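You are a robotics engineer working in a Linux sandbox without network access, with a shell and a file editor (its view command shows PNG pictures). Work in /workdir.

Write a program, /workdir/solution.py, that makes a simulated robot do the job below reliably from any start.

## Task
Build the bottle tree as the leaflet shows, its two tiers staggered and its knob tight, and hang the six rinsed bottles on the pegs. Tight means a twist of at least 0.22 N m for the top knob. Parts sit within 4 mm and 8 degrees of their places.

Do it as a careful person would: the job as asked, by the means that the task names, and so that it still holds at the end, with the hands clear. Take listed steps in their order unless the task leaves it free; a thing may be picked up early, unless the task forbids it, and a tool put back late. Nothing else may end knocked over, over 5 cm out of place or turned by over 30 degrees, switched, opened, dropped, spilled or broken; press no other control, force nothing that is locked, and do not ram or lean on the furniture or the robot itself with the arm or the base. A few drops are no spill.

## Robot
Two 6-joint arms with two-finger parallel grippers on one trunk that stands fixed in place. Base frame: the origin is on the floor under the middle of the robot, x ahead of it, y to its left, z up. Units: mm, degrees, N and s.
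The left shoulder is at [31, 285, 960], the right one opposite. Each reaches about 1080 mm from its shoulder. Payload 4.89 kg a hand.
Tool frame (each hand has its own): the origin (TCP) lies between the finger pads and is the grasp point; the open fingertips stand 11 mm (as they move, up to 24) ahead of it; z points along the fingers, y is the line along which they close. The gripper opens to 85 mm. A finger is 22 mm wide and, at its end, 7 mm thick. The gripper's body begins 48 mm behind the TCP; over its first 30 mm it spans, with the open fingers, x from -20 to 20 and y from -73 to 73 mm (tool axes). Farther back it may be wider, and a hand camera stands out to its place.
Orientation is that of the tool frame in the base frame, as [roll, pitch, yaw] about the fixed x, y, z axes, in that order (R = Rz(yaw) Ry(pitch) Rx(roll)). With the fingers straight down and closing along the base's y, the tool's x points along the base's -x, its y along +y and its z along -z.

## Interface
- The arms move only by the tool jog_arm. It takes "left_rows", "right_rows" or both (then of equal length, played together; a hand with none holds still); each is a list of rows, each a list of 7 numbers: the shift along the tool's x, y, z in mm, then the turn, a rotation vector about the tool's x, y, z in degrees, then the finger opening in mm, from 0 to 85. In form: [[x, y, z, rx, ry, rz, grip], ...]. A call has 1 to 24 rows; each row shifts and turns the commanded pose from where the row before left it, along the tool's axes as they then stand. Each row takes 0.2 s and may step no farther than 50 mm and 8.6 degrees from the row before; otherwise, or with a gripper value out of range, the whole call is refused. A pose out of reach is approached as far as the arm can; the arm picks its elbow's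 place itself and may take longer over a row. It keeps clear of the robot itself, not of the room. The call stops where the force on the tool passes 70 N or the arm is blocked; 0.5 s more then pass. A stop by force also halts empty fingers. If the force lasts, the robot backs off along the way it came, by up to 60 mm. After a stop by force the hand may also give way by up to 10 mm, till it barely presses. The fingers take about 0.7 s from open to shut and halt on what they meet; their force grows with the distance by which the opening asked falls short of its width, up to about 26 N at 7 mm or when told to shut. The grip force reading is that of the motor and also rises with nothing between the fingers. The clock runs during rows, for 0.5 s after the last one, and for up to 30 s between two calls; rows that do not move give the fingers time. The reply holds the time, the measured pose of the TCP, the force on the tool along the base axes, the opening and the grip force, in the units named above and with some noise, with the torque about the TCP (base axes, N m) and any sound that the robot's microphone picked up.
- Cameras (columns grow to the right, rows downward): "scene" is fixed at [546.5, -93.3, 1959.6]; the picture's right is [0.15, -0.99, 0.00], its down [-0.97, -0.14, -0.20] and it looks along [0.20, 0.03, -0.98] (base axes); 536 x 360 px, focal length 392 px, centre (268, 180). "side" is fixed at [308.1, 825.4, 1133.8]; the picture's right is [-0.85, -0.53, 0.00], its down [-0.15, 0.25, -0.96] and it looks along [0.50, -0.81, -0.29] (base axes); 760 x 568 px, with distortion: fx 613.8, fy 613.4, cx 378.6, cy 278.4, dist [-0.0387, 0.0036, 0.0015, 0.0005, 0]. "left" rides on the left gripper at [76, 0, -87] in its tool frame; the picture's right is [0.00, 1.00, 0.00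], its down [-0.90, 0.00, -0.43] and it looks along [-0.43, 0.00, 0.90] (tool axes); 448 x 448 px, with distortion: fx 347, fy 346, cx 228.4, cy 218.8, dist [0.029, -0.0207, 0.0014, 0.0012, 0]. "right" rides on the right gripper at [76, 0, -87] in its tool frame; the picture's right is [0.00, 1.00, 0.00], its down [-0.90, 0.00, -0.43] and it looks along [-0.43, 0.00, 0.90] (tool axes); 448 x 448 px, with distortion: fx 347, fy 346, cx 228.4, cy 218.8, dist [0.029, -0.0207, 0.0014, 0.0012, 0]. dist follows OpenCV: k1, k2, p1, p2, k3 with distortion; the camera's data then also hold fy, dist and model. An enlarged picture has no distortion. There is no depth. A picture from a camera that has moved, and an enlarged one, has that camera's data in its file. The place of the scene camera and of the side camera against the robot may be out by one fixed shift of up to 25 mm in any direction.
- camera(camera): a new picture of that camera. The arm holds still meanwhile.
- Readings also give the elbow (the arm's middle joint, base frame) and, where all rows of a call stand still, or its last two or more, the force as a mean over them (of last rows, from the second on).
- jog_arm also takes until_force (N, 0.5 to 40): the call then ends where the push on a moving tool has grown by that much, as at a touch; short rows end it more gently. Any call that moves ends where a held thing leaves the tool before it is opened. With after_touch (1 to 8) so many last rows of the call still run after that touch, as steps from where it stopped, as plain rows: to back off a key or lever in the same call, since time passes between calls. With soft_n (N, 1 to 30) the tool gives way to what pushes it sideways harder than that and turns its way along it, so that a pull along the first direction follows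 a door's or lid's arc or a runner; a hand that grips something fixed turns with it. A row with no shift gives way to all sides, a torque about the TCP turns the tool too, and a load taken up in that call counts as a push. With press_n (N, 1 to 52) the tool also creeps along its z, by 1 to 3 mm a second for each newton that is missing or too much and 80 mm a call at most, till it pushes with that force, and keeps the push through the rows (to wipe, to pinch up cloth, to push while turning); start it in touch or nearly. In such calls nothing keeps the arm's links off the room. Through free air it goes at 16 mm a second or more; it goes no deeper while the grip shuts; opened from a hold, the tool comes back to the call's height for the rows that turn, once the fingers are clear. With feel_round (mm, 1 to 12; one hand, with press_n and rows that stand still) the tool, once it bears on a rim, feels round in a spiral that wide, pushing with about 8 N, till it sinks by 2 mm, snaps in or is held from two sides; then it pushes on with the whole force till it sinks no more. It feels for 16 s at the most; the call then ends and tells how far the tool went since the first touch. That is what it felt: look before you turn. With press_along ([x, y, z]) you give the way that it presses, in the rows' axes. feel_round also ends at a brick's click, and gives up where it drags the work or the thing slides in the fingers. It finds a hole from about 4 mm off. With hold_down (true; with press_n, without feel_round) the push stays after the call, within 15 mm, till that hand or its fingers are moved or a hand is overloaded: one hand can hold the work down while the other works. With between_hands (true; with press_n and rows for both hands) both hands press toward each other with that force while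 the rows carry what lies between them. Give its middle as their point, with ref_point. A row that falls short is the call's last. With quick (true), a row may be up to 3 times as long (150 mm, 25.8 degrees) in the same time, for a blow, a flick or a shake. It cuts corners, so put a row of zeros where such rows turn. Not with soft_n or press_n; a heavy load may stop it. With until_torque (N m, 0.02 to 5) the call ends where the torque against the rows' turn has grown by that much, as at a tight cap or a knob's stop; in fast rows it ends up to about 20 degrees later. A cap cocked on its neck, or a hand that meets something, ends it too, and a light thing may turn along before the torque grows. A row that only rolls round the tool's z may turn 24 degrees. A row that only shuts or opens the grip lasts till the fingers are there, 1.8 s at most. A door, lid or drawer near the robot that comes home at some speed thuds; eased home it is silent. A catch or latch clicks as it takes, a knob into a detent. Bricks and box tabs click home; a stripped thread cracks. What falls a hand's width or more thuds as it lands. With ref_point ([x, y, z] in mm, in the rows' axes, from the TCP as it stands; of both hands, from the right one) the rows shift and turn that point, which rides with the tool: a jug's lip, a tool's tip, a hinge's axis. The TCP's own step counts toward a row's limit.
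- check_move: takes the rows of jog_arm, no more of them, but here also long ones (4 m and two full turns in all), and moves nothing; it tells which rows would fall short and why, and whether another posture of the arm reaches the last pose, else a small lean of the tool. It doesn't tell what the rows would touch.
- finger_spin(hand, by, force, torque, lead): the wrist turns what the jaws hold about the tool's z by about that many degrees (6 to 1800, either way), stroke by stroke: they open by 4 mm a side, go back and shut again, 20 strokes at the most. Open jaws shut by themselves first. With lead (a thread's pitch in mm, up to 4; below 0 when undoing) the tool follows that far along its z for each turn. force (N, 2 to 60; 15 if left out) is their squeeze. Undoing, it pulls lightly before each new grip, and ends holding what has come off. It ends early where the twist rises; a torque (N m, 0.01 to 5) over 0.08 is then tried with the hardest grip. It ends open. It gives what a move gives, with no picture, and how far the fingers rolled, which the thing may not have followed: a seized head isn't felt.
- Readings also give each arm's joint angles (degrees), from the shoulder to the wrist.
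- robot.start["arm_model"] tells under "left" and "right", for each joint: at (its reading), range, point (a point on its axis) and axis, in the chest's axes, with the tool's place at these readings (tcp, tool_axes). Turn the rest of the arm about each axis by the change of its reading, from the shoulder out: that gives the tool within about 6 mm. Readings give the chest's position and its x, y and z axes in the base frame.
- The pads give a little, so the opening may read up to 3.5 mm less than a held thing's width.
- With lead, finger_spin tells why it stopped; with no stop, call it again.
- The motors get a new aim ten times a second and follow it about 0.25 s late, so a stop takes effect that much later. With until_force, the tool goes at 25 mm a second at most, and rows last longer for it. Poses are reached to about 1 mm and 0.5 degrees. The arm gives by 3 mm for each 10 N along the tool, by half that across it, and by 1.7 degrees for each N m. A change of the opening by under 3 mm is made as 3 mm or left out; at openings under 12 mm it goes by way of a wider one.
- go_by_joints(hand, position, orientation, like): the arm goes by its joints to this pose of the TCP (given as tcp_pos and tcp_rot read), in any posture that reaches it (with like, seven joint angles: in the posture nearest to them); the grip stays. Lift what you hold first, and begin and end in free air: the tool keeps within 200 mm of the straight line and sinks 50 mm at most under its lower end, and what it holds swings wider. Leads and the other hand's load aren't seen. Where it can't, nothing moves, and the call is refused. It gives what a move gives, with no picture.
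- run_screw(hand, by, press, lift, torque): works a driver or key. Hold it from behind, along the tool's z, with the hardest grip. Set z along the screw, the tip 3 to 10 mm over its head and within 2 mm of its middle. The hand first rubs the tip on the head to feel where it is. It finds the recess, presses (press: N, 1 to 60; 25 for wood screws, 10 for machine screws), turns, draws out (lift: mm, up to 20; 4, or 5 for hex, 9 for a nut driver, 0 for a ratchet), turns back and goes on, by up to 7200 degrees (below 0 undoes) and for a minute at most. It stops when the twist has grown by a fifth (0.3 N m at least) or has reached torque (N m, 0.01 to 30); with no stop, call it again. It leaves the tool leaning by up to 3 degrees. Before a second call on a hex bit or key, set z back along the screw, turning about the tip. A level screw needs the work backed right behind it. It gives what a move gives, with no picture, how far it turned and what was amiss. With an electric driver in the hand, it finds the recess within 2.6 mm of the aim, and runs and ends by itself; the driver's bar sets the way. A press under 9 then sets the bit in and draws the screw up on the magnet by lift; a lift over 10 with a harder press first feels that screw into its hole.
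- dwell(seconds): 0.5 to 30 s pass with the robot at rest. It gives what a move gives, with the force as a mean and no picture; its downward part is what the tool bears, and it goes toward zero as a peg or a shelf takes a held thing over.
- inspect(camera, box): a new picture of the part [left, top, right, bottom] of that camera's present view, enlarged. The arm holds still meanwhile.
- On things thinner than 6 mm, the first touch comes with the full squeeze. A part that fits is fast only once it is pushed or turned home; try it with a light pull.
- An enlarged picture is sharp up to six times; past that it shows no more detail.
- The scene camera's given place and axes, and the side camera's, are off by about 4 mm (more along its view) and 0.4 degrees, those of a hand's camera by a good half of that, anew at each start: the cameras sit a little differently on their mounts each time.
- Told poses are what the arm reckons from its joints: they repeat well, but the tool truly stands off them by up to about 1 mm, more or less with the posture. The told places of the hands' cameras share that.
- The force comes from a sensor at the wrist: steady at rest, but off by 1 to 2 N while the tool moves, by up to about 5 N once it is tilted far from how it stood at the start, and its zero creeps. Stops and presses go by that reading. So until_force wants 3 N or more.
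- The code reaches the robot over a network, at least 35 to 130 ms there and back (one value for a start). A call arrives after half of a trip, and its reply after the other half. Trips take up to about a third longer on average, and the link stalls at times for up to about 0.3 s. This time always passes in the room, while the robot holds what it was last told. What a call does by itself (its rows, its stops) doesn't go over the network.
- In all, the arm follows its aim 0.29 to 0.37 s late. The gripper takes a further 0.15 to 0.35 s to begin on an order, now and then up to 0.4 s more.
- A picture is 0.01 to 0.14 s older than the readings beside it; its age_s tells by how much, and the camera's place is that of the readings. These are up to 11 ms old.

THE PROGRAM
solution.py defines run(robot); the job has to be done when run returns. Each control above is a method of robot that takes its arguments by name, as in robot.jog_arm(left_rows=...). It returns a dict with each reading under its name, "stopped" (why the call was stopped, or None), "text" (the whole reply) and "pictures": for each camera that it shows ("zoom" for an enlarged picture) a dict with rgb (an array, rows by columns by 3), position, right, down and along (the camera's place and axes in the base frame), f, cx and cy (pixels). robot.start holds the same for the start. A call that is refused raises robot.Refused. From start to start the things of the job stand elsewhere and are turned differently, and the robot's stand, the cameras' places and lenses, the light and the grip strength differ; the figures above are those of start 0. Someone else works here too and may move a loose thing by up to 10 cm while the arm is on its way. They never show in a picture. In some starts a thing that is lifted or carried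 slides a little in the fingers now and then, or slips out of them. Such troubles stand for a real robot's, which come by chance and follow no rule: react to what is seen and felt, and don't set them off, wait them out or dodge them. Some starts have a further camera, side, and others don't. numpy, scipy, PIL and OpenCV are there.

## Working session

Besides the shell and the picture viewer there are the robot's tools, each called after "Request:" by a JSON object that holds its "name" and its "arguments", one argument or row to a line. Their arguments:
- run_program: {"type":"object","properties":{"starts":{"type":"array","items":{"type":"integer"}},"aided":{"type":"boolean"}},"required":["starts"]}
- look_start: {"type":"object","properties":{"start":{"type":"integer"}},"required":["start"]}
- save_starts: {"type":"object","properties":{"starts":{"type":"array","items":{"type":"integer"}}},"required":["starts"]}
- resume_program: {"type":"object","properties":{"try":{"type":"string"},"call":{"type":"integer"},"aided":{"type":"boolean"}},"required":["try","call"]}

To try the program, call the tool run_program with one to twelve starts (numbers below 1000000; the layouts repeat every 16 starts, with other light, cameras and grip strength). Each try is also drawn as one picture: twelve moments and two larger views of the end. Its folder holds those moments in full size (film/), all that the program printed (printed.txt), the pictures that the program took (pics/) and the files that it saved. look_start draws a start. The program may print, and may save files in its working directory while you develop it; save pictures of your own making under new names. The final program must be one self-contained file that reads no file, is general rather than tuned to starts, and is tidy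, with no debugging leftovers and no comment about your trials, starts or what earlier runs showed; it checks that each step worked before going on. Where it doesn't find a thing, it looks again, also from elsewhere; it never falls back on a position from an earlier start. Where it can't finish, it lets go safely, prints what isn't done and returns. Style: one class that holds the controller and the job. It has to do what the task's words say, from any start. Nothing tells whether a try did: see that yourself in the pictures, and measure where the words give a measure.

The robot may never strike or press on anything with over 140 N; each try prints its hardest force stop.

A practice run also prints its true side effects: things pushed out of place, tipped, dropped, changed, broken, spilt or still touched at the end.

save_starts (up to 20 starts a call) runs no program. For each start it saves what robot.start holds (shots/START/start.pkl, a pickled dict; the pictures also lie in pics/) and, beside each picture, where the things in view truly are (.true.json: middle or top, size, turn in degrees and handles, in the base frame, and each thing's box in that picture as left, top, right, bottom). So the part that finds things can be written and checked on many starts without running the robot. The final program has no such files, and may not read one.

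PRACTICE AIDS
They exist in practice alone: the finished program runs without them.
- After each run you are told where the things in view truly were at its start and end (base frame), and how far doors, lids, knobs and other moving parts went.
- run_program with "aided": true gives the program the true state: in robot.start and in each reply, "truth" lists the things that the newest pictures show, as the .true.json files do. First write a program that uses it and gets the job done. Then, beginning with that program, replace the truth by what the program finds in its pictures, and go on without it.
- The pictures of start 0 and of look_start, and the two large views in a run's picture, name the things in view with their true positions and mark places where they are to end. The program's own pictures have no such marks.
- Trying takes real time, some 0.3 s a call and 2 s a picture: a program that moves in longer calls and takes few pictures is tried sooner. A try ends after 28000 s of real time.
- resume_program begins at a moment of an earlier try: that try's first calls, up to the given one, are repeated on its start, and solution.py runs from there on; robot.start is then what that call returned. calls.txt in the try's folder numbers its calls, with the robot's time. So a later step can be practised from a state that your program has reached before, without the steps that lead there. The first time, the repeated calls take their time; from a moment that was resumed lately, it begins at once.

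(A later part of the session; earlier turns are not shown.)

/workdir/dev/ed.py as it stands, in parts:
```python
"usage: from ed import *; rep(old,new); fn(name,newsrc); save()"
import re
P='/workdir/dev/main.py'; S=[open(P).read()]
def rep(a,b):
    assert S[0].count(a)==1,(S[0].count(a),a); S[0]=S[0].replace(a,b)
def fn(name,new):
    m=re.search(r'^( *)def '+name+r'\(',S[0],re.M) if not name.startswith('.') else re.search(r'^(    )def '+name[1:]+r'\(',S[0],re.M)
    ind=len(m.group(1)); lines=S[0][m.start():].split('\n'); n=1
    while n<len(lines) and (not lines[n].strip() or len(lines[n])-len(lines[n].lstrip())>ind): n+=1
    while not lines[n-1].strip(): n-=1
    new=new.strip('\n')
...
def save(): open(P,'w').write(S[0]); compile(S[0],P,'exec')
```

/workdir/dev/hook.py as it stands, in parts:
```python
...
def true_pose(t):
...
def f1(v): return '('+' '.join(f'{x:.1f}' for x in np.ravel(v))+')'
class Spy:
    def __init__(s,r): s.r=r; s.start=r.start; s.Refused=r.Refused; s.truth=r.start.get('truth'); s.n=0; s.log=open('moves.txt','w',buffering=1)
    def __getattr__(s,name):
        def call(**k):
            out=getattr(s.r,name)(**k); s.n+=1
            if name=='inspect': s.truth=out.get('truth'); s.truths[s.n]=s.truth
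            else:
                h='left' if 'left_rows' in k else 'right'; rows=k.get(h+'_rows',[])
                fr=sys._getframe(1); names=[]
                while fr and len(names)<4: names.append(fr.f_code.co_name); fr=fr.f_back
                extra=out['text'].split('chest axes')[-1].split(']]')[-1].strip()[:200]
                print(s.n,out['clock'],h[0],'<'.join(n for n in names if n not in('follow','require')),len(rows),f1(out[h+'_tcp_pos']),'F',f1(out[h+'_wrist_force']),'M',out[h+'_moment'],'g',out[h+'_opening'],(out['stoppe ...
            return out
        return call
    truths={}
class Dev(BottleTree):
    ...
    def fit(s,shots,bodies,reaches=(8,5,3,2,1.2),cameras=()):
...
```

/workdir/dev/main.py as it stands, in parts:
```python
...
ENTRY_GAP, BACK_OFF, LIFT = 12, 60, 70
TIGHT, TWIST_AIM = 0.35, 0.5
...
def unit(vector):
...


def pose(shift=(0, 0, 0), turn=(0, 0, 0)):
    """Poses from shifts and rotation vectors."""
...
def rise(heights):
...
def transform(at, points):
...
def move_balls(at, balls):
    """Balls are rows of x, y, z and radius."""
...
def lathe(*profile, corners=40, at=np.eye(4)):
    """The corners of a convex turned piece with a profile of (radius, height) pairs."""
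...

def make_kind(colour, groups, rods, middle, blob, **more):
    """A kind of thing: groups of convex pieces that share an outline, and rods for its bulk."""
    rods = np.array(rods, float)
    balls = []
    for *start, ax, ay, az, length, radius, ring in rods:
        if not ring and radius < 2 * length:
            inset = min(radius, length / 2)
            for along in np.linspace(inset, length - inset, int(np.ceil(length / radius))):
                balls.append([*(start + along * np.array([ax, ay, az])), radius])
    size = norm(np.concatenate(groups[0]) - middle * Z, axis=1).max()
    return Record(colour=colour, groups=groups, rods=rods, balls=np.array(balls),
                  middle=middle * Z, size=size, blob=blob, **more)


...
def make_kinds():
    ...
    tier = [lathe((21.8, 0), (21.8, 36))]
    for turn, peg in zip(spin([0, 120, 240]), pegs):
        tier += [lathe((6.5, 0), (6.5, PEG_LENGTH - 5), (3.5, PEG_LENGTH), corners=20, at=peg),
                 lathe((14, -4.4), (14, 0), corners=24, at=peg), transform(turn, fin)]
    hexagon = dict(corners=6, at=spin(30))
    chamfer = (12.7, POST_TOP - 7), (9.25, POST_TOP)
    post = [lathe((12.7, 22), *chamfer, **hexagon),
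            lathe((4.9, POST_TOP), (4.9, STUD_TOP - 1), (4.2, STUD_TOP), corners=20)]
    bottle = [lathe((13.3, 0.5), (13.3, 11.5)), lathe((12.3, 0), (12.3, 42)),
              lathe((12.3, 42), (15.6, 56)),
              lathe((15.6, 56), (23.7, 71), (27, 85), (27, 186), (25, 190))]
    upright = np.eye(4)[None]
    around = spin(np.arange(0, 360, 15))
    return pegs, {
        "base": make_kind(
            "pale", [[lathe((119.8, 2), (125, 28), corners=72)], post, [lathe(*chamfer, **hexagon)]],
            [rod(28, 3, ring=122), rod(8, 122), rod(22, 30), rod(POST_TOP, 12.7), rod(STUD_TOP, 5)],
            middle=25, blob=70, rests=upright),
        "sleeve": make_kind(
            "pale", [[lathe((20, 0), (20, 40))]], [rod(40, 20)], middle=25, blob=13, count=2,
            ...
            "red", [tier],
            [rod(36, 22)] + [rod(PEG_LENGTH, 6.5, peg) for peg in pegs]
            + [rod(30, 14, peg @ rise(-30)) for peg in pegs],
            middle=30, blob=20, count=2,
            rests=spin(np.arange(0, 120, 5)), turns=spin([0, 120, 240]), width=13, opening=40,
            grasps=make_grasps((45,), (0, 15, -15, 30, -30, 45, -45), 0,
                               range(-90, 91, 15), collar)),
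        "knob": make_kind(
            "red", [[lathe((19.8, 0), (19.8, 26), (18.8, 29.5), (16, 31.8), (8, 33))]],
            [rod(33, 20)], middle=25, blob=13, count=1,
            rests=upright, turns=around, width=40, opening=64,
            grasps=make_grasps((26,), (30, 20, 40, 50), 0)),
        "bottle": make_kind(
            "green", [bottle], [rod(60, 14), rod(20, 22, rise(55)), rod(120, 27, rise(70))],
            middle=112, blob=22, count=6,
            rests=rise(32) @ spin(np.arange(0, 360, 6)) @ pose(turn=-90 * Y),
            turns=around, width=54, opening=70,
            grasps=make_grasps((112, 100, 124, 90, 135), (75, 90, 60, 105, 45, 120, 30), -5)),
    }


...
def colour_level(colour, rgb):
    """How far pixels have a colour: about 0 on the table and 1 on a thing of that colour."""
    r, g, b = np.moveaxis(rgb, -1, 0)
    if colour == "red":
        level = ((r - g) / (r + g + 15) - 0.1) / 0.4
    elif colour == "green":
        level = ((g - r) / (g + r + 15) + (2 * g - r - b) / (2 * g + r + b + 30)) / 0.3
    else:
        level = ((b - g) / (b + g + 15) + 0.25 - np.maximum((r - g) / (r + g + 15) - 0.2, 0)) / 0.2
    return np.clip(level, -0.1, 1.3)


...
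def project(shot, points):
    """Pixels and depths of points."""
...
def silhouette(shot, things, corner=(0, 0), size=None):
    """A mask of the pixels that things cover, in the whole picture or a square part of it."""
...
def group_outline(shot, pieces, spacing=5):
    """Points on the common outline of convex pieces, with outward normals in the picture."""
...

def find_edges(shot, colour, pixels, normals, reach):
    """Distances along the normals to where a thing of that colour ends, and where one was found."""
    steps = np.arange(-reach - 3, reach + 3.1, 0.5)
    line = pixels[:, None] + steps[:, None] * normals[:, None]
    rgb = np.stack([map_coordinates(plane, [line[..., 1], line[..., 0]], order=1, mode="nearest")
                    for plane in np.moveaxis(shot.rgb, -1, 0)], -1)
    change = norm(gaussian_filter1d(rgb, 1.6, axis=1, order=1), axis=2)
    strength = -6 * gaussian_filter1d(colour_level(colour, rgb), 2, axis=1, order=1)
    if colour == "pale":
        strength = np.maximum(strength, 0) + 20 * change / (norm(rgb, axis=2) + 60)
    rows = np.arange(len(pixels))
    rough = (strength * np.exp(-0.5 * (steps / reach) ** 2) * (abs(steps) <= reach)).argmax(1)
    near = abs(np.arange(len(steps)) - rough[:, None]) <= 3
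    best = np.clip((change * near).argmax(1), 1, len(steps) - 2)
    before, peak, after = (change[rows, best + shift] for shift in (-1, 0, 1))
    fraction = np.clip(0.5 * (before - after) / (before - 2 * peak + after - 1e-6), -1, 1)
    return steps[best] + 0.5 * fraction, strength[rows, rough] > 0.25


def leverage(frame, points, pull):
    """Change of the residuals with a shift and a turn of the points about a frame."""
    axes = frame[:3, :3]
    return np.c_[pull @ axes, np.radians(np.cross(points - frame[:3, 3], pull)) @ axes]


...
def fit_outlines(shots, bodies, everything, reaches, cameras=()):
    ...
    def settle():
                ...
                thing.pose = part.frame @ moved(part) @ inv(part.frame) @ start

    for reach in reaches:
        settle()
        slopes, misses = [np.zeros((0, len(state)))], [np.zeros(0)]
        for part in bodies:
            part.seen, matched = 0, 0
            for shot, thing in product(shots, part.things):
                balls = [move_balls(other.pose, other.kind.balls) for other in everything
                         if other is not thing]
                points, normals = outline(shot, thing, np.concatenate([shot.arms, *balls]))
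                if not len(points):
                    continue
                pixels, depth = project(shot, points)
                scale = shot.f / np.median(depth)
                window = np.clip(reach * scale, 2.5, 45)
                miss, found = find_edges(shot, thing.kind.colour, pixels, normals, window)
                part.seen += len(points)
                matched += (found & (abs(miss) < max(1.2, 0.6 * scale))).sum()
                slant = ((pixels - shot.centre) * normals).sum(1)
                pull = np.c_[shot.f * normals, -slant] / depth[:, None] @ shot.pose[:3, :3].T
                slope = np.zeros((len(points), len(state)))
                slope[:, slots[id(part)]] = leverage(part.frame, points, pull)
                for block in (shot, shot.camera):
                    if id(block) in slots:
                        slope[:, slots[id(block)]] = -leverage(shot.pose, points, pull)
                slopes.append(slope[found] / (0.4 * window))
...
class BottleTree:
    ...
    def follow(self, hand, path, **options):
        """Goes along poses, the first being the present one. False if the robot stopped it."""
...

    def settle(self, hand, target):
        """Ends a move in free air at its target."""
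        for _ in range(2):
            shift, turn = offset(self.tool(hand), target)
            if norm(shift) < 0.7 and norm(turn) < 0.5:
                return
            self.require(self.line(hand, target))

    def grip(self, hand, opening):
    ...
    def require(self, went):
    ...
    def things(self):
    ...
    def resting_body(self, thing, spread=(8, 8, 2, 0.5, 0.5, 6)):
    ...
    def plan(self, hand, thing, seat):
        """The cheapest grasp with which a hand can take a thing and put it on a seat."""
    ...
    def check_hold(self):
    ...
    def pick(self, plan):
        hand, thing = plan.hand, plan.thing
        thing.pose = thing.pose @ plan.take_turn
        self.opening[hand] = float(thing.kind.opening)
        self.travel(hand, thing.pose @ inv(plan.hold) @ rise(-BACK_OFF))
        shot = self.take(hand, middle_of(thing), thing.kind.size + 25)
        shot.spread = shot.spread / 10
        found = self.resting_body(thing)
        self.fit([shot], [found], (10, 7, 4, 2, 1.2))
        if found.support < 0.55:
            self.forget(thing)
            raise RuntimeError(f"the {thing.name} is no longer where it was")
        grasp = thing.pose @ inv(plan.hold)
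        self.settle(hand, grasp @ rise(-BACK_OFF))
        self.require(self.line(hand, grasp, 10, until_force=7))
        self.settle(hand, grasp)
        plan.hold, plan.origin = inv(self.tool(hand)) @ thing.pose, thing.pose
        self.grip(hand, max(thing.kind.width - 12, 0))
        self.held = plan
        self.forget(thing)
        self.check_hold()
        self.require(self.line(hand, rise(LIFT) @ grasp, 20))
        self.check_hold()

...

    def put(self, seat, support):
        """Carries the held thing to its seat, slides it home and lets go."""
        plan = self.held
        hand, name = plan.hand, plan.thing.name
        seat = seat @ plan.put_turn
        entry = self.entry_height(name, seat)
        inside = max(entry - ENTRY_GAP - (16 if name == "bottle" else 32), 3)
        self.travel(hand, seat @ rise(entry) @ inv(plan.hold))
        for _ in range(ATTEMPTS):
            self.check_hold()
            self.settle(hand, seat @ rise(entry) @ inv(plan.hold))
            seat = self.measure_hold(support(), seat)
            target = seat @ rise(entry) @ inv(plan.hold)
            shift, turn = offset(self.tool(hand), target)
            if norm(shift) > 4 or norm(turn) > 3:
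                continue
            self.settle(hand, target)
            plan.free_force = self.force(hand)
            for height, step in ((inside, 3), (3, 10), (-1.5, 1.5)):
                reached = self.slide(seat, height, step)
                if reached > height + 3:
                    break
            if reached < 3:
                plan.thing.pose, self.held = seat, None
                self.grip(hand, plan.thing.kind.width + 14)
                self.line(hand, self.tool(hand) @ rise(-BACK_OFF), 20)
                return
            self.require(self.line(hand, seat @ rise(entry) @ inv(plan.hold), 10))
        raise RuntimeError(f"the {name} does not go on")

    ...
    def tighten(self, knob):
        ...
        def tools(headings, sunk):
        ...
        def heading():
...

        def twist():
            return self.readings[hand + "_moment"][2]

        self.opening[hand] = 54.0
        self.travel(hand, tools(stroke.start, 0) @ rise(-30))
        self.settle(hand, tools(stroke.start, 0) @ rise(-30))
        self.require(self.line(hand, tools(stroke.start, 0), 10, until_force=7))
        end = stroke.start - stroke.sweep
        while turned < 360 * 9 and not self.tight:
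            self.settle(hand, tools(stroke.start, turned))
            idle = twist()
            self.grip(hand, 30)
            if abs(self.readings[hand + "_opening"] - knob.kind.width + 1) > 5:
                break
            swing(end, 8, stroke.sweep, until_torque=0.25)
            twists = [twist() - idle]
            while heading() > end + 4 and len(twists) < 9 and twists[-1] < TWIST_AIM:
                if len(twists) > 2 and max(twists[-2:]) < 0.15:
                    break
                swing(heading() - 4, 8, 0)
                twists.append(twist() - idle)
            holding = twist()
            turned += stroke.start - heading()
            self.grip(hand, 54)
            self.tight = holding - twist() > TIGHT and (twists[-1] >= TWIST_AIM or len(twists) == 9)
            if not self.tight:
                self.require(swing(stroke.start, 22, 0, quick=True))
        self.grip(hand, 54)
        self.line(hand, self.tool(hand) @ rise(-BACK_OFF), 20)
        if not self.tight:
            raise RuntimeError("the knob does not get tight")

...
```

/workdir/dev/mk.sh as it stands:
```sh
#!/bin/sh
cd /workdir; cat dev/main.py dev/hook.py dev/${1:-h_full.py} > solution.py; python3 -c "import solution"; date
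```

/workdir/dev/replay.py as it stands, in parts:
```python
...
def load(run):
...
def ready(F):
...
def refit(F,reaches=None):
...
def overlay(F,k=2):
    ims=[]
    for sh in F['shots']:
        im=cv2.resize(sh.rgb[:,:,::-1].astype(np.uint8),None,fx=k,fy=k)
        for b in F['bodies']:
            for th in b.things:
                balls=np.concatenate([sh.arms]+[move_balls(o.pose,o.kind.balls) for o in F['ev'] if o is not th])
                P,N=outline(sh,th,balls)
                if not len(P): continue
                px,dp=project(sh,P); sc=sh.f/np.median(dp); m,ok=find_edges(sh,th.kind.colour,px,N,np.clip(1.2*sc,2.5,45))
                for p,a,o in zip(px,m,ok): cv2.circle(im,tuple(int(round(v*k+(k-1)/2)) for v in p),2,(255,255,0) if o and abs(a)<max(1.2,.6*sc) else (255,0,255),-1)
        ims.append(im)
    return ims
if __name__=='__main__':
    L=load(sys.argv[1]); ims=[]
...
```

```bash
cd /workdir/dev; cp main.py main_v1.py; cat > e1.py <<'E'
from ed import *
rep('''        level = ((g - r) / (g + r + 15) + (2 * g - r - b) / (2 * g + r + b + 30)) / 0.3
''','''        level = ((g - r) / (g + r + 15) + (2 * g - r - b) / (2 * g + r + b + 30)) / 0.3
''')
fn('find_edges','''
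def find_edges(shot, colour, pixels, normals, reach):
    """Distances along the normals to where a thing of that colour ends, and where one was found."""
    steps = np.arange(-reach - 3, reach + 3.1, 0.5)
    line = pixels[:, None] + steps[:, None] * normals[:, None]
    rgb = np.stack([map_coordinates(plane, [line[..., 1], line[..., 0]], order=1, mode="nearest")
                    for plane in np.moveaxis(shot.rgb, -1, 0)], -1)
    level = colour_level(colour, rgb)
    if colour == "green":
        # Glass fades out towards its outline and has bright spots: its outermost tint counts.
        tint = 2 * np.minimum(gaussian_filter1d(level, 1.5, axis=1), 0.35)
        level = np.maximum.accumulate(tint[:, ::-1], axis=1)[:, ::-1]
    strength = -6 * gaussian_filter1d(level, 2, axis=1, order=1)
    change = strength if colour == "green" else norm(gaussian_filter1d(rgb, 1.6, axis=1, order=1), axis=2)
    if colour == "pale":
        strength = np.maximum(strength, 0) + 20 * change / (norm(rgb, axis=2) + 60)
    rows = np.arange(len(pixels))
    rough = (strength * np.exp(-0.5 * (steps / reach) ** 2) * (abs(steps) <= reach)).argmax(1)
    near = abs(np.arange(len(steps)) - rough[:, None]) <= 3
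    best = np.clip((change * near).argmax(1), 1, len(steps) - 2)
    before, peak, after = (change[rows, best + shift] for shift in (-1, 0, 1))
    fraction = np.clip(0.5 * (before - after) / (before - 2 * peak + after - 1e-6), -1, 1)
    return steps[best] + 0.5 * fraction, strength[rows, rough] > 0.25
''')
fn('outline','''
def outline(shot, thing, others):
    """The part of a thing's outline that nothing hides and that borders on another colour."""
    found = [group_outline(shot, [transform(thing.pose, piece) for piece in group])
             for group in thing.kind.groups]
    points, normals = (np.concatenate(part) for part in zip(*found))
    balls = np.concatenate([shot.arms, *(move_balls(other.pose, other.kind.balls) for other in others)])
    rays, centres, radii = points - shot.pose[:3, 3], balls[:, :3] - shot.pose[:3, 3], balls[:, 3]
    along = unit(rays) @ centres.T
    nearest = np.minimum(along, norm(rays, axis=1)[:, None])
    gap = (centres ** 2).sum(1) - 2 * along * nearest + nearest ** 2
    seen = ~((gap < (radii + 1) ** 2) & (along > radii)).any(1)
    if thing.kind.colour != "pale":
        alike = silhouette(shot, [other for other in others if other.kind.colour == thing.kind.colour])
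        column, row = (project(shot, points)[0] + 3 * normals).astype(int).T
        seen &= alike[row, column] == 0
    return points[seen], normals[seen]
''')
rep('''                balls = [move_balls(other.pose, other.kind.balls) for other in everything
                         if other is not thing]
                points, normals = outline(shot, thing, np.concatenate([shot.arms, *balls]))
''','''                points, normals = outline(shot, thing, [other for other in everything if other is not thing])
''')
rep('''                window = np.clip(reach * scale, 2.5, 45)
''','''                window = np.clip(max(reach, 2 * thing.kind.haze) * scale, 2.5, 45)
''')
rep("(abs(miss) < max(1.2, 0.6 * scale))","(abs(miss) < max(1.2, max(0.6, thing.kind.haze) * scale))")
rep('''def make_kind(colour, groups, rods, middle, blob, **more):''','''def make_kind(colour, groups, rods, middle, blob, haze=0, **more):''')
rep("size=size, blob=blob, **more)","size=size, blob=blob, haze=haze, **more)")
rep('''    bottle = [lathe((13.3, 0.5), (13.3, 11.5)), lathe((12.3, 0), (12.3, 42)),
              lathe((12.3, 42), (15.6, 56)),
              lathe((15.6, 56), (23.7, 71), (27, 85), (27, 186), (25, 190))]
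''','''    bottle = [lathe((11.3, 0.5), (13, 2), (13, 11.5)), lathe((11.3, 1), (11.3, 42)),
              lathe((11.3, 42), (14.3, 56)),
              lathe((14.3, 56), (22.4, 71), (25.6, 85), (25.6, 186), (24.5, 189))]
''')
rep("middle=112, blob=22, count=6,","middle=112, blob=22, haze=1.3, count=6,")
rep("lathe((19.8, 0), (19.8, 26), (18.8, 29.5), (16, 31.8), (8, 33))","lathe((19.8, 0), (19.8, 25.6), (18, 27.8), (13.5, 30.4), (8.5, 32), (2, 32.8))")
save()
s=open('replay.py').read()
s=s.replace("""                balls=np.concatenate([sh.arms]+[move_balls(o.pose,o.kind.balls) for o in F['ev'] if o is not th])
                P,N=outline(sh,th,balls)""","""                P,N=outline(sh,th,[o for o in F['ev'] if o is not th])""").replace("np.clip(1.2*sc,2.5,45)","np.clip(max(1.2,2*th.kind.haze)*sc,2.5,45)").replace("max(1.2,.6*sc)","max(1.2,max(.6,th.kind.haze)*sc)")
s=s.replace("if __name__","""def err(F,b):
    T=[true_pose(t) for tr in F['truth'] for t in (tr or [])]; th=b.things[0]
    p=th.pose[:3,3]+(95*th.pose[:3,2] if th.name=='bottle' else 0)
    return min([(norm(p-c),f1(p-c)) for n,c,t in T if n==th.name],default=(0,''))[1]
if __name__""")
open('replay.py','w').write(s)
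E
python3 e1.py; cat > rf.py <<'E'
"rf.py runs who kind : refit logged fits"
from replay import *
for run in sys.argv[1].split(','):
    L=load(run); k=0
    for F in L:
        if F['who'] in sys.argv[2].split(',') and F['bodies'][0].things[0].name in sys.argv[3].split(','):
            k+=1
            if len(sys.argv)>4 and k>int(sys.argv[4]): break
            F=refit(ready(F)); print(run,F['n'],F['who'],[(b.things[0].name,b.seen,float(round(b.support,2)),err(F,b)) for b in F['bodies']])
E
python3 rf.py 011_start16,011_start29 pick bottle 3;python3 rf.py 011_start16,011_start22,011_start29 confirm bottle 7; python3 rf.py 011_start16,011_start22,011_start29 pick,seen_on knob,tier
```

```text
011_start16 84 pick [('bottle', 156, 0.87, '(4.1 -1.9 -2.5)')]
011_start16 91 pick [('bottle', 156, 0.87, '(4.2 -2.0 -2.5)')]
011_start16 98 pick [('bottle', 155, 0.87, '(4.3 -2.1 -2.8)')]
011_start29 75 pick [('bottle', 156, 0.93, '(0.3 -0.6 -0.3)')]
011_start29 82 pick [('bottle', 156, 0.94, '(0.4 -1.0 -0.3)')]
011_start29 89 pick [('bottle', 156, 0.94, '(0.5 -0.9 -0.2)')]
011_start16 10 confirm [('bottle', 111, 0.87, '(1.7 0.1 -0.6)')]
011_start16 11 confirm [('bottle', 113, 0.76, '(2.5 1.2 -0.6)')]
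011_start16 12 confirm [('bottle', 113, 0.85, '(1.9 0.1 -0.6)')]
011_start16 13 confirm [('bottle', 123, 0.89, '(-1.2 -0.4 -0.6)')]
011_start16 14 confirm [('bottle', 126, 0.91, '(-1.6 -0.6 -0.6)')]
011_start16 15 confirm [('bottle', 119, 0.95, '(0.0 0.7 -0.6)')]
011_start16 90 confirm [('bottle', 123, 0.91, '(-1.2 -0.4 -0.6)')]
011_start22 10 confirm [('bottle', 131, 0.85, '(2.0 -1.2 -0.0)')]
011_start22 11 confirm [('bottle', 132, 0.88, '(2.0 -0.8 -0.0)')]
011_start22 12 confirm [('bottle', 130, 0.91, '(1.8 -0.6 -0.0)')]
011_start22 13 confirm [('bottle', 130, 0.89, '(1.6 0.3 -0.0)')]
011_start22 14 confirm [('bottle', 131, 0.95, '(1.7 0.2 -0.0)')]
011_start22 15 confirm [('bottle', 133, 0.89, '(1.4 0.6 -0.0)')]
011_start29 10 confirm [('bottle', 130, 0.95, '(2.0 -0.3 -0.6)')]
011_start29 11 confirm [('bottle', 129, 0.98, '(0.6 0.3 -0.6)')]
011_start29 12 confirm [('bottle', 129, 1.0, '(1.3 0.5 -0.6)')]
011_start29 13 confirm [('bottle', 129, 0.96, '(0.7 1.5 -0.6)')]
011_start29 14 confirm [('bottle', 128, 0.98, '(1.2 0.3 -0.6)')]
011_start29 15 confirm [('bottle', 130, 0.95, '(1.9 -0.1 -0.6)')]
011_start29 81 confirm [('bottle', 129, 0.98, '(0.6 0.3 -0.6)')]
011_start16 39 pick [('tier', 103, 0.94, '(0.8 -1.2 -0.3)')]
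011_start16 41 seen_on [('tier', 505, 0.99, '(-0.7 0.1 -0.5)')]
011_start16 63 pick [('tier', 102, 0.9, '(0.6 -0.7 -0.5)')]
011_start16 65 seen_on [('tier', 460, 0.96, '(-0.1 0.2 -0.5)')]
011_start16 73 pick [('knob', 109, 0.98, '(-0.3 -1.5 1.6)')]
011_start16 76 seen_on [('knob', 113, 0.96, '(0.7 -0.8 0.5)')]
011_start16 77 seen_on [('knob', 94, 0.96, '(0.3 -0.9 0.5)')]
011_start22 33 pick [('tier', 102, 0.85, '(2.8 -1.4 0.4)')]
011_start22 35 seen_on [('tier', 495, 0.98, '(0.4 0.9 -0.5)')]
011_start22 57 pick [('tier', 108, 0.91, '(1.0 -0.4 -0.6)')]
011_start22 59 seen_on [('tier', 440, 0.98, '(0.3 0.3 -0.7)')]
011_start22 67 pick [('knob', 109, 0.98, '(-0.2 0.3 1.1)')]
011_start22 73 seen_on [('knob', 101, 0.96, '(1.0 -0.4 0.7)')]
011_start22 74 seen_on [('knob', 90, 0.96, '(1.4 0.2 0.6)')]
011_start29 32 pick [('tier', 96, 0.99, '(-0.4 -0.0 0.1)')]
011_start29 34 seen_on [('tier', 486, 0.99, '(-0.0 1.2 0.1)')]
011_start29 55 pick [('tier', 100, 0.95, '(0.5 0.4 -0.8)')]
011_start29 57 seen_on [('tier', 460, 0.98, '(-1.0 0.4 0.3)')]
011_start29 65 pick [('knob', 109, 0.99, '(-0.6 0.3 1.4)')]
011_start29 67 seen_on [('knob', 101, 0.97, '(-0.6 -0.3 1.2)')]
011_start29 68 seen_on [('knob', 87, 0.98, '(0.3 -0.8 1.0)')]
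```

```bash
cd /workdir/dev; cat > e2.py <<'E'
from ed import *
rep('''        self.require(self.line(hand, grasp, 10, until_force=7))
        self.settle(hand, grasp)
''','''        if not self.line(hand, grasp, 10, until_force=7):
            self.line(hand, grasp @ rise(-BACK_OFF), 20)
            raise RuntimeError(f"the {hand} hand met something on its way to the {thing.name}")
        self.settle(hand, grasp)
''')
rep('''        found = self.resting_body(thing)
        self.fit([shot], [found], (10, 7, 4, 2, 1.2))''','''        found = self.resting_body(thing, (8, 8, 0.3, 0.3, 0.3, 6))
        self.fit([shot], [found], (10, 7, 4, 2, 1.2))''')
rep('''    def put(self, seat, support):''','''    def feel_in(self, seat):
        """Feels round for the hole and presses the held thing in. Gives the height reached."""
        hand, tool = self.held.hand, self.tool(self.held.hand)
        down = -(inv(tool) @ seat)[:3, 2]
        self.follow(hand, np.array([tool] * 3), press_n=8, feel_round=3, press_along=down.tolist())
        self.check_hold()
        return (inv(seat) @ self.tool(hand) @ self.held.hold)[2, 3]

    def put(self, seat, support):''')
rep('''            if reached < 3:
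                plan.thing.pose''','''            if name == "knob" and reached > 0.5:
                reached = self.feel_in(seat)
            if reached < 3:
                plan.thing.pose''')
rep('''        def twist():
            return self.readings[hand + "_moment"][2]
''','''        def twist():
            self.readings = self.robot.dwell(seconds=0.5)
            return self.readings[hand + "_moment"][2]
''')
rep('''        while turned < 360 * 9 and not self.tight:
            self.settle(hand, tools(stroke.start, turned))
            idle = twist()
            self.grip(hand, 30)''','''        while turned < 360 * 9 and not self.tight:
            self.settle(hand, tools(stroke.start, turned), 1.5)
            idle = self.readings[hand + "_moment"][2]
            self.grip(hand, 30)''')
rep('''            holding = twist()
            turned += stroke.start - heading()
            self.grip(hand, 54)
            self.tight = holding - twist() > TIGHT and (twists[-1] >= TWIST_AIM or len(twists) == 9)
''','''            turned += stroke.start - heading()
            self.grip(hand, 54)
            if twists[-1] >= TWIST_AIM or len(twists) == 9:
                self.tight = twists[-1] + idle - twist() > TIGHT
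''')
rep('''    def settle(self, hand, target):''','''    def settle(self, hand, target, slack=0.7):''')
rep("if norm(shift) < 0.7 and norm(turn) < 0.5:","if norm(shift) < slack and norm(turn) < slack:")
save()
s=open('hook.py').read()
s=s.replace("""h='left' if 'left_rows' in k else 'right'; rows""","""h=s.h='left' if 'left_rows' in k else 'right' if 'right_rows' in k else s.h; rows""").replace("(out['stopped'] or '')[:70],extra","(out['stopped'] or '')[:70] if not extra else '',extra").replace("    truths={}","    truths={}; h='left'")
open('hook.py','w').write(s)
E
python3 e2.py; ./mk.sh
```

```text
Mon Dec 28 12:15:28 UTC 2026
```

Request:
{"name": "run_program", "arguments": {
  "starts": [32,33,34,35,36,37,38,39],
  "aided": true
}}

```text
start 32: the program ran to its end; ended at 637 s after 429 calls; force stops 0; side effects: none; picture: runs/012_start32/film.png
truly, at the start (base frame, mm): bottle tree base middle [888.0, -59.0, 834.0], turned -86.0 degrees; spacer sleeve middle [680.0, 116.0, 760.0], turned -6.0 degrees; peg tier middle [1047.0, 223.0, 789.0], turned -99.0 degrees; small wine bottle middle [787.0, 395.0, 773.0], turned -89.0 degrees; small wine bottle middle [789.0, 307.0, 773.0], turned -89.0 degrees; small wine bottle middle [790.0, 219.0, 773.0], turned -89.0 degrees; spacer sleeve middle [662.0, -176.0, 760.0], turned 74.0 degrees; peg tier middle [973.0, -341.0, 789.0], turned -97.0 degrees; small wine bottle middle [749.0, -261.0, 773.0], turned -93.0 degrees; small wine bottle middle [745.0, -348.0, 773.0], turned -93.0 degrees; small wine bottle middle [740.0, -436.0, 773.0], turned -93.0 degrees; top knob middle [687.0, -54.0, 756.0], turned -125.0 degrees; bottle cradle middle [707.0, -349.0, 746.0], turned -93.0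 degrees; bottle cradle middle [751.0, 304.0, 746.0], turned -89.0 degrees
truly, at the end (base frame, mm): bottle tree base middle [889.0, -59.0, 834.0], turned -86.0 degrees; spacer sleeve middle [888.0, -59.0, 858.0], turned 13.0 degrees; peg tier middle [890.0, -82.0, 927.0], turned -86.0 degrees; small wine bottle middle [981.0, 3.0, 985.0], turned 105.0 degrees; small wine bottle middle [880.0, 53.0, 909.0], turned 127.0 degrees; small wine bottle middle [788.0, -10.0, 985.0], turned -70.0 degrees; spacer sleeve middle [888.0, -59.0, 782.0], turned 79.0 degrees; peg tier middle [910.0, -69.0, 851.0], turned -26.0 degrees; small wine bottle middle [797.0, -122.0, 909.0], turned -34.0 degrees; small wine bottle middle [989.0, -107.0, 909.0], turned 80.0 degrees; small wine bottle middle [896.0, -170.0, 985.0], turned 35.0 degrees; top knob middle [889.0, -59.0, 930.0], turned -150.0 degrees; bottle cradle middle [707.0, -347.0, 746.0], turned -93.0 degrees
The sleeve is on.
The tier is on.
The sleeve is on.
The tier is on.
The knob is on.
The knob is tight.
Bottle 1 hangs.
Bottle 2 hangs.
Bottle 3 hangs.
Bottle 4 hangs.
Bottle 5 hangs.
Bottle 6 hangs.
The bottle tree is built and holds the six bottles.
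real 1520 cpu 14

start 33: the program ran to its end; ended at 817 s after 587 calls; force stops 0; side effects: none; picture: runs/012_start33/film.png
truly, at the start (base frame, mm): bottle tree base middle [880.0, -64.0, 834.0], turned -83.0 degrees; spacer sleeve middle [667.0, 99.0, 760.0], turned -128.0 degrees; peg tier middle [1067.0, 205.0, 789.0], turned 97.0 degrees; small wine bottle middle [739.0, 371.0, 773.0], turned -84.0 degrees; small wine bottle middle [748.0, 283.0, 773.0], turned -84.0 degrees; small wine bottle middle [756.0, 196.0, 773.0], turned -84.0 degrees; spacer sleeve middle [661.0, -125.0, 760.0], turned 110.0 degrees; peg tier middle [949.0, -353.0, 789.0], turned -93.0 degrees; small wine bottle middle [753.0, -260.0, 773.0], turned -90.0 degrees; small wine bottle middle [753.0, -348.0, 773.0], turned -90.0 degrees; small wine bottle middle [753.0, -436.0, 773.0], turned -90.0 degrees; top knob middle [652.0, -39.0, 756.0], turned 10.0 degrees; bottle cradle middle [710.0, 277.0, 746.0], turned -84.0 degrees; bottle cradle middle [715.0, -350.0, 746.0], turned -90.0 degrees
truly, at the end (base frame, mm): bottle tree base middle [879.0, -65.0, 834.0], turned -83.0 degrees; spacer sleeve middle [879.0, -64.0, 858.0], turned -92.0 degrees; peg tier middle [899.0, -51.0, 927.0], turned 36.0 degrees; small wine bottle middle [866.0, 46.0, 909.0], turned 106.0 degrees; small wine bottle middle [970.0, 1.0, 985.0], turned 94.0 degrees; small wine bottle middle [778.0, -20.0, 985.0], turned -58.0 degrees; spacer sleeve middle [879.0, -65.0, 782.0], turned 118.0 degrees; peg tier middle [901.0, -74.0, 851.0], turned -23.0 degrees; small wine bottle middle [790.0, -131.0, 909.0], turned -37.0 degrees; small wine bottle middle [981.0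, -108.0, 909.0], turned 82.0 degrees; small wine bottle middle [892.0, -175.0, 985.0], turned 45.0 degrees; top knob middle [879.0, -65.0, 930.0], turned -30.0 degrees; bottle cradle middle [715.0, -350.0, 746.0], turned -90.0 degrees; bottle cradle middle [710.0, 277.0, 746.0], turned -84.0 degrees
The sleeve is on.
The tier is on.
sleeve: the sleeve is no longer where it was
The sleeve is on.
The tier is on.
The knob is on.
The knob is tight.
Bottle 1 hangs.
Bottle 2 hangs.
Bottle 3 hangs.
Bottle 4 hangs.
Bottle 5 hangs.
Bottle 6 hangs.
The bottle tree is built and holds the six bottles.
real 2018 cpu 15

start 34: the program ran to its end; ended at 666 s after 431 calls; force stops 0; side effects: none; picture: runs/012_start34/film.png
truly, at the start (base frame, mm): bottle tree base middle [866.0, -71.0, 834.0], turned -93.0 degrees; spacer sleeve middle [666.0, 73.0, 760.0], turned -60.0 degrees; peg tier middle [1010.0, 248.0, 789.0], turned 63.0 degrees; small wine bottle middle [749.0, 368.0, 773.0], turned -95.0 degrees; small wine bottle middle [741.0, 280.0, 773.0], turned -95.0 degrees; small wine bottle middle [733.0, 192.0, 773.0], turned -95.0 degrees; spacer sleeve middle [677.0, -113.0, 760.0], turned -118.0 degrees; peg tier middle [961.0, -367.0, 789.0], turned -108.0 degrees; small wine bottle middle [741.0, -278.0, 773.0], turned -93.0 degrees; small wine bottle middle [736.0, -366.0, 773.0], turned -93.0 degrees; small wine bottle middle [731.0, -454.0, 773.0], turned -93.0 degrees; top knob middle [684.0, -28.0, 756.0], turned -131.0 degrees; bottle cradle middle [698.0, -366.0, 746.0], turned -93.0 degrees; bottle cradle middle [703.0, 281.0, 746.0], turned -95.0 degrees
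truly, at the end (base frame, mm): bottle tree base middle [866.0, -70.0, 834.0], turned -94.0 degrees; spacer sleeve middle [865.0, -70.0, 782.0], turned -80.0 degrees; peg tier middle [886.0, -60.0, 927.0], turned 26.0 degrees; small wine bottle middle [772.0, -9.0, 985.0], turned -76.0 degrees; small wine bottle middle [872.0, 41.0, 909.0], turned 119.0 degrees; small wine bottle middle [965.0, -21.0, 985.0], turned 97.0 degrees; spacer sleeve middle [865.0, -71.0, 858.0], turned -107.0 degrees; peg tier middle [885.0, -84.0, 851.0], turned -34.0 degrees; small wine bottle middle [765.0, -120.0, 909.0], turned -55.0 degrees; small wine bottle middle [958.0, -132.0, 909.0], turned 73.0 degrees; small wine bottle middle [858.0, -181.0, 985.0], turned 30.0 degrees; top knob middle [866.0, -70.0, 930.0], turned -124.0 degrees; bottle cradle middle [698.0, -365.0, 746.0], turned -93.0 degrees; bottle cradle middle [703.0, 282.0, 746.0], turned -95.0 degrees
The sleeve is on.
The tier is on.
The sleeve is on.
The tier is on.
The knob is on.
The knob is tight.
Bottle 1 hangs.
Bottle 2 hangs.
Bottle 3 hangs.
bottle: stopped in row 4 (left hand): the held thing left the tool; the commanded pose is now the measured one
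Bottle 4 hangs.
Bottle 5 hangs.
Bottle 6 hangs.
The bottle tree is built and holds the six bottles.
real 1576 cpu 15

start 35: the program ran to its end; ended at 721 s after 460 calls; force stops 0; side effects: none; picture: runs/012_start35/film.png
truly, at the start (base frame, mm): bottle tree base middle [874.0, -5.0, 834.0], turned -85.0 degrees; spacer sleeve middle [697.0, 107.0, 760.0], turned 13.0 degrees; peg tier middle [1005.0, 264.0, 789.0], turned 51.0 degrees; small wine bottle middle [735.0, 391.0, 773.0], turned -87.0 degrees; small wine bottle middle [741.0, 303.0, 773.0], turned -87.0 degrees; small wine bottle middle [746.0, 216.0, 773.0], turned -87.0 degrees; spacer sleeve middle [663.0, -73.0, 760.0], turned -52.0 degrees; peg tier middle [956.0, -320.0, 789.0], turned -84.0 degrees; small wine bottle middle [734.0, -205.0, 773.0], turned -90.0 degrees; small wine bottle middle [733.0, -293.0, 773.0], turned -90.0 degrees; small wine bottle middle [732.0, -381.0, 773.0], turned -90.0 degrees; top knob middle [685.0, 25.0, 756.0], turned -121.0 degrees; bottle cradle middle [703.0, 299.0, 746.0], turned -87.0 degrees; bottle cradle middle [695.0, -295.0, 746.0], turned -90.0 degrees
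truly, at the end (base frame, mm): bottle tree base middle [874.0, -5.0, 834.0], turned -85.0 degrees; spacer sleeve middle [874.0, -4.0, 858.0], turned 2.0 degrees; peg tier middle [894.0, 9.0, 851.0], turned 35.0 degrees; small wine bottle middle [865.0, 106.0, 985.0], turned 151.0 degrees; small wine bottle middle [965.0, 60.0, 909.0], turned 66.0 degrees; small wine bottle middle [773.0, 43.0, 909.0], turned -76.0 degrees; spacer sleeve middle [874.0, -5.0, 782.0], turned -45.0 degrees; peg tier middle [895.0, -15.0, 927.0], turned -25.0 degrees; small wine bottle middle [975.0, -51.0, 985.0], turned 95.0 degrees; small wine bottle middle [885.0, -115.0, 909.0], turned 75.0 degrees; small wine bottle middle [783.0, -69.0, 985.0], turned 90.0 degrees; top knob middle [874.0, -5.0, 930.0], turned -168.0 degrees; bottle cradle middle [695.0, -294.0, 746.0], turned -90.0 degrees; bottle cradle middle [703.0, 300.0, 746.0], turned -86.0 degrees
The sleeve is on.
tier: the tier is no longer where it was
The tier is on.
The sleeve is on.
The tier is on.
The knob is on.
The knob is tight.
Bottle 1 hangs.
Bottle 2 hangs.
Bottle 3 hangs.
bottle: stopped in row 4 (right hand): the held thing left the tool; the commanded pose is now the measured one
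Bottle 4 hangs.
Bottle 5 hangs.
Bottle 6 hangs.
The bottle tree is built and holds the six bottles.
real 1677 cpu 16

start 36: the program ran to its end; ended at 700 s after 467 calls; force stops 0; side effects: none; picture: runs/012_start36/film.png
truly, at the start (base frame, mm): bottle tree base middle [881.0, 15.0, 834.0], turned -85.0 degrees; spacer sleeve middle [666.0, 83.0, 760.0], turned -11.0 degrees; peg tier middle [1010.0, 305.0, 789.0], turned 103.0 degrees; small wine bottle middle [751.0, 397.0, 773.0], turned -94.0 degrees; small wine bottle middle [744.0, 310.0, 773.0], turned -94.0 degrees; small wine bottle middle [737.0, 222.0, 773.0], turned -94.0 degrees; spacer sleeve middle [654.0, -118.0, 760.0], turned -93.0 degrees; peg tier middle [946.0, -307.0, 789.0], turned -87.0 degrees; small wine bottle middle [741.0, -239.0, 773.0], turned -89.0 degrees; small wine bottle middle [742.0, -327.0, 773.0], turned -89.0 degrees; small wine bottle middle [742.0, -415.0, 773.0], turned -89.0 degrees; top knob middle [668.0, 8.0, 756.0], turned -132.0 degrees; bottle cradle middle [706.0, 310.0, 746.0], turned -94.0 degrees; bottle cradle middle [704.0, -330.0, 746.0], turned -89.0 degrees
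truly, at the end (base frame, mm): bottle tree base middle [885.0, 18.0, 834.0], turned -92.0 degrees; spacer sleeve middle [886.0, 19.0, 858.0], turned -28.0 degrees; peg tier middle [887.0, 42.0, 927.0], turned 87.0 degrees; small wine bottle middle [891.0, 130.0, 985.0], turned 159.0 degrees; small wine bottle middle [985.0, 70.0, 909.0], turned 65.0 degrees; small wine bottle middle [792.0, 78.0, 909.0], turned -139.0 degrees; spacer sleeve middle [885.0, 19.0, 782.0], turned -95.0 degrees; peg tier middle [885.0, -5.0, 851.0], turned -93.0 degrees; small wine bottle middle [980.0, -42.0, 985.0], turned 79.0 degrees; small wine bottle middle [881.0, -93.0, 909.0], turned 74.0 degrees; small wine bottle middle [787.0, -33.0, 985.0], turned -105.0 degrees; top knob middle [885.0, 18.0, 930.0], turned 175.0 degrees; bottle cradle middle [704.0, -330.0, 746.0], turned -89.0 degrees; bottle cradle middle [706.0, 311.0, 746.0], turned -94.0 degrees
The sleeve is on.
The tier is on.
The sleeve is on.
The tier is on.
The knob is on.
The knob is tight.
Bottle 1 hangs.
Bottle 2 hangs.
Bottle 3 hangs.
Bottle 4 hangs.
Bottle 5 hangs.
Bottle 6 hangs.
The bottle tree is built and holds the six bottles.
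real 1619 cpu 15

start 37: the program ran to its end; ended at 717 s after 491 calls; force stops 0; side effects: none; picture: runs/012_start37/film.png
truly, at the start (base frame, mm): bottle tree base middle [865.0, 1.0, 834.0], turned -93.0 degrees; spacer sleeve middle [669.0, 101.0, 760.0], turned -81.0 degrees; peg tier middle [968.0, 269.0, 789.0], turned -91.0 degrees; small wine bottle middle [735.0, 396.0, 773.0], turned -92.0 degrees; small wine bottle middle [732.0, 308.0, 773.0], turned -92.0 degrees; small wine bottle middle [730.0, 220.0, 773.0], turned -92.0 degrees; spacer sleeve middle [683.0, -73.0, 760.0], turned 25.0 degrees; peg tier middle [982.0, -275.0, 789.0], turned -70.0 degrees; small wine bottle middle [746.0, -243.0, 773.0], turned -94.0 degrees; small wine bottle middle [740.0, -331.0, 773.0], turned -94.0 degrees; small wine bottle middle [733.0, -418.0, 773.0], turned -94.0 degrees; top knob middle [665.0, 4.0, 756.0], turned -52.0 degrees; bottle cradle middle [694.0, 307.0, 746.0], turned -92.0 degrees; bottle cradle middle [701.0, -330.0, 746.0], turned -94.0 degrees
truly, at the end (base frame, mm): bottle tree base middle [867.0, 2.0, 834.0], turned -100.0 degrees; spacer sleeve middle [867.0, 3.0, 782.0], turned -104.0 degrees; peg tier middle [863.0, -20.0, 927.0], turned -100.0 degrees; small wine bottle middle [783.0, 75.0, 985.0], turned 99.0 degrees; small wine bottle middle [887.0, 113.0, 909.0], turned 117.0 degrees; small wine bottle middle [972.0, 40.0, 985.0], turned 90.0 degrees; spacer sleeve middle [868.0, 2.0, 858.0], turned 33.0 degrees; peg tier middle [886.0, -12.0, 851.0], turned -40.0 degrees; small wine bottle middle [763.0, -36.0, 909.0], turned -84.0 degrees; small wine bottle middle [953.0, -69.0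, 909.0], turned 129.0 degrees; small wine bottle middle [848.0, -107.0, 985.0], turned 22.0 degrees; top knob middle [867.0, 2.0, 930.0], turned -48.0 degrees; bottle cradle middle [694.0, 307.0, 746.0], turned -92.0 degrees; bottle cradle middle [702.0, -327.0, 746.0], turned -94.0 degrees
sleeve: the sleeve is no longer where it was
The sleeve is on.
The tier is on.
The sleeve is on.
The tier is on.
The knob is on.
The knob is tight.
Bottle 1 hangs.
Bottle 2 hangs.
Bottle 3 hangs.
Bottle 4 hangs.
bottle: stopped in row 4 (right hand): the held thing left the tool; the commanded pose is now the measured one
Bottle 5 hangs.
Bottle 6 hangs.
The bottle tree is built and holds the six bottles.
real 1628 cpu 16

start 38: the program ran to its end; ended at 679 s after 440 calls; force stops 0; side effects: none; picture: runs/012_start38/film.png
truly, at the start (base frame, mm): bottle tree base middle [886.0, -44.0, 834.0], turned -172.0 degrees; spacer sleeve middle [683.0, 61.0, 760.0], turned -85.0 degrees; peg tier middle [1072.0, 231.0, 789.0], turned 37.0 degrees; small wine bottle middle [759.0, 345.0, 773.0], turned -87.0 degrees; small wine bottle middle [763.0, 257.0, 773.0], turned -87.0 degrees; small wine bottle middle [767.0, 169.0, 773.0], turned -87.0 degrees; spacer sleeve middle [659.0, -126.0, 760.0], turned -167.0 degrees; peg tier middle [942.0, -377.0, 789.0], turned -88.0 degrees; small wine bottle middle [737.0, -250.0, 773.0], turned -89.0 degrees; small wine bottle middle [737.0, -338.0, 773.0], turned -89.0 degrees; small wine bottle middle [738.0, -426.0, 773.0], turned -89.0 degrees; top knob middle [653.0, -39.0, 756.0], turned -119.0 degrees; bottle cradle middle [726.0, 253.0, 746.0], turned -87.0 degrees; bottle cradle middle [699.0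, -340.0, 746.0], turned -89.0 degrees
truly, at the end (base frame, mm): bottle tree base middle [887.0, -44.0, 834.0], turned -173.0 degrees; spacer sleeve middle [887.0, -45.0, 782.0], turned -92.0 degrees; peg tier middle [896.0, -23.0, 851.0], turned 67.0 degrees; small wine bottle middle [931.0, 58.0, 909.0], turned 93.0 degrees; small wine bottle middle [776.0, -58.0, 909.0], turned 43.0 degrees; small wine bottle middle [820.0, 44.0, 985.0], turned 90.0 degrees; spacer sleeve middle [887.0, -44.0, 858.0], turned -174.0 degrees; peg tier middle [911.0, -42.0, 927.0], turned 7.0 degrees; small wine bottle middle [844.0, -148.0, 985.0], turned 29.0 degrees; small wine bottle middle [954.0, -133.0, 909.0], turned 51.0 degrees; small wine bottle middle [998.0, -31.0, 985.0], turned 114.0 degrees; top knob middle [887.0, -44.0, 930.0], turned -131.0 degrees; bottle cradle middle [700.0, -340.0, 746.0], turned -89.0 degrees
The sleeve is on.
tier: the tier is no longer where it was
The tier is on.
The sleeve is on.
The tier is on.
The knob is on.
The knob is tight.
Bottle 1 hangs.
Bottle 2 hangs.
Bottle 3 hangs.
Bottle 4 hangs.
Bottle 5 hangs.
Bottle 6 hangs.
The bottle tree is built and holds the six bottles.
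real 1539 cpu 15

start 39: the program ran to its end; ended at 544 s after 377 calls; force stops 0; side effects: none; picture: runs/012_start39/film.png
truly, at the start (base frame, mm): bottle tree base middle [873.0, -34.0, 834.0], turned -95.0 degrees; spacer sleeve middle [674.0, 36.0, 760.0], turned 136.0 degrees; peg tier middle [1096.0, 236.0, 789.0], turned 35.0 degrees; small wine bottle middle [780.0, 378.0, 773.0], turned -96.0 degrees; small wine bottle middle [771.0, 290.0, 773.0], turned -96.0 degrees; small wine bottle middle [763.0, 203.0, 773.0], turned -96.0 degrees; spacer sleeve middle [654.0, -182.0, 760.0], turned -46.0 degrees; peg tier middle [935.0, -319.0, 789.0], turned -90.0 degrees; small wine bottle middle [733.0, -279.0, 773.0], turned -89.0 degrees; small wine bottle middle [735.0, -367.0, 773.0], turned -89.0 degrees; small wine bottle middle [736.0, -455.0, 773.0], turned -89.0 degrees; top knob middle [685.0, -94.0, 756.0], turned -94.0 degrees; bottle cradle middle [697.0, -370.0, 746.0], turned -89.0 degrees; bottle cradle middle [733.0, 292.0, 746.0], turned -96.0 degrees
truly, at the end (base frame, mm): bottle tree base middle [872.0, -34.0, 834.0], turned -95.0 degrees; spacer sleeve middle [872.0, -34.0, 782.0], turned 129.0 degrees; peg tier middle [1096.0, 236.0, 789.0], turned 35.0 degrees; small wine bottle middle [780.0, 378.0, 773.0], turned -96.0 degrees; small wine bottle middle [771.0, 290.0, 773.0], turned -96.0 degrees; small wine bottle middle [763.0, 203.0, 773.0], turned -96.0 degrees; spacer sleeve middle [655.0, -183.0, 760.0], turned -45.0 degrees; peg tier middle [935.0, -319.0, 789.0], turned -90.0 degrees; small wine bottle middle [733.0, -279.0, 773.0], turned -89.0 degrees; small wine bottle middle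 [735.0, -367.0, 773.0], turned -89.0 degrees; small wine bottle middle [736.0, -455.0, 773.0], turned -89.0 degrees; top knob middle [685.0, -94.0, 756.0], turned -94.0 degrees; bottle cradle middle [697.0, -370.0, 746.0], turned -89.0 degrees
sleeve: not seen in its place
sleeve: the sleeve does not go on
sleeve: the sleeve does not go on
sleeve: the sleeve does not go on
sleeve: the sleeve does not go on
Stopped: a sleeve could not be put in its place.
Not done: 5 parts are not on the post, the knob is not tight, 6 bottles do not hang.
real 1296 cpu 10
```

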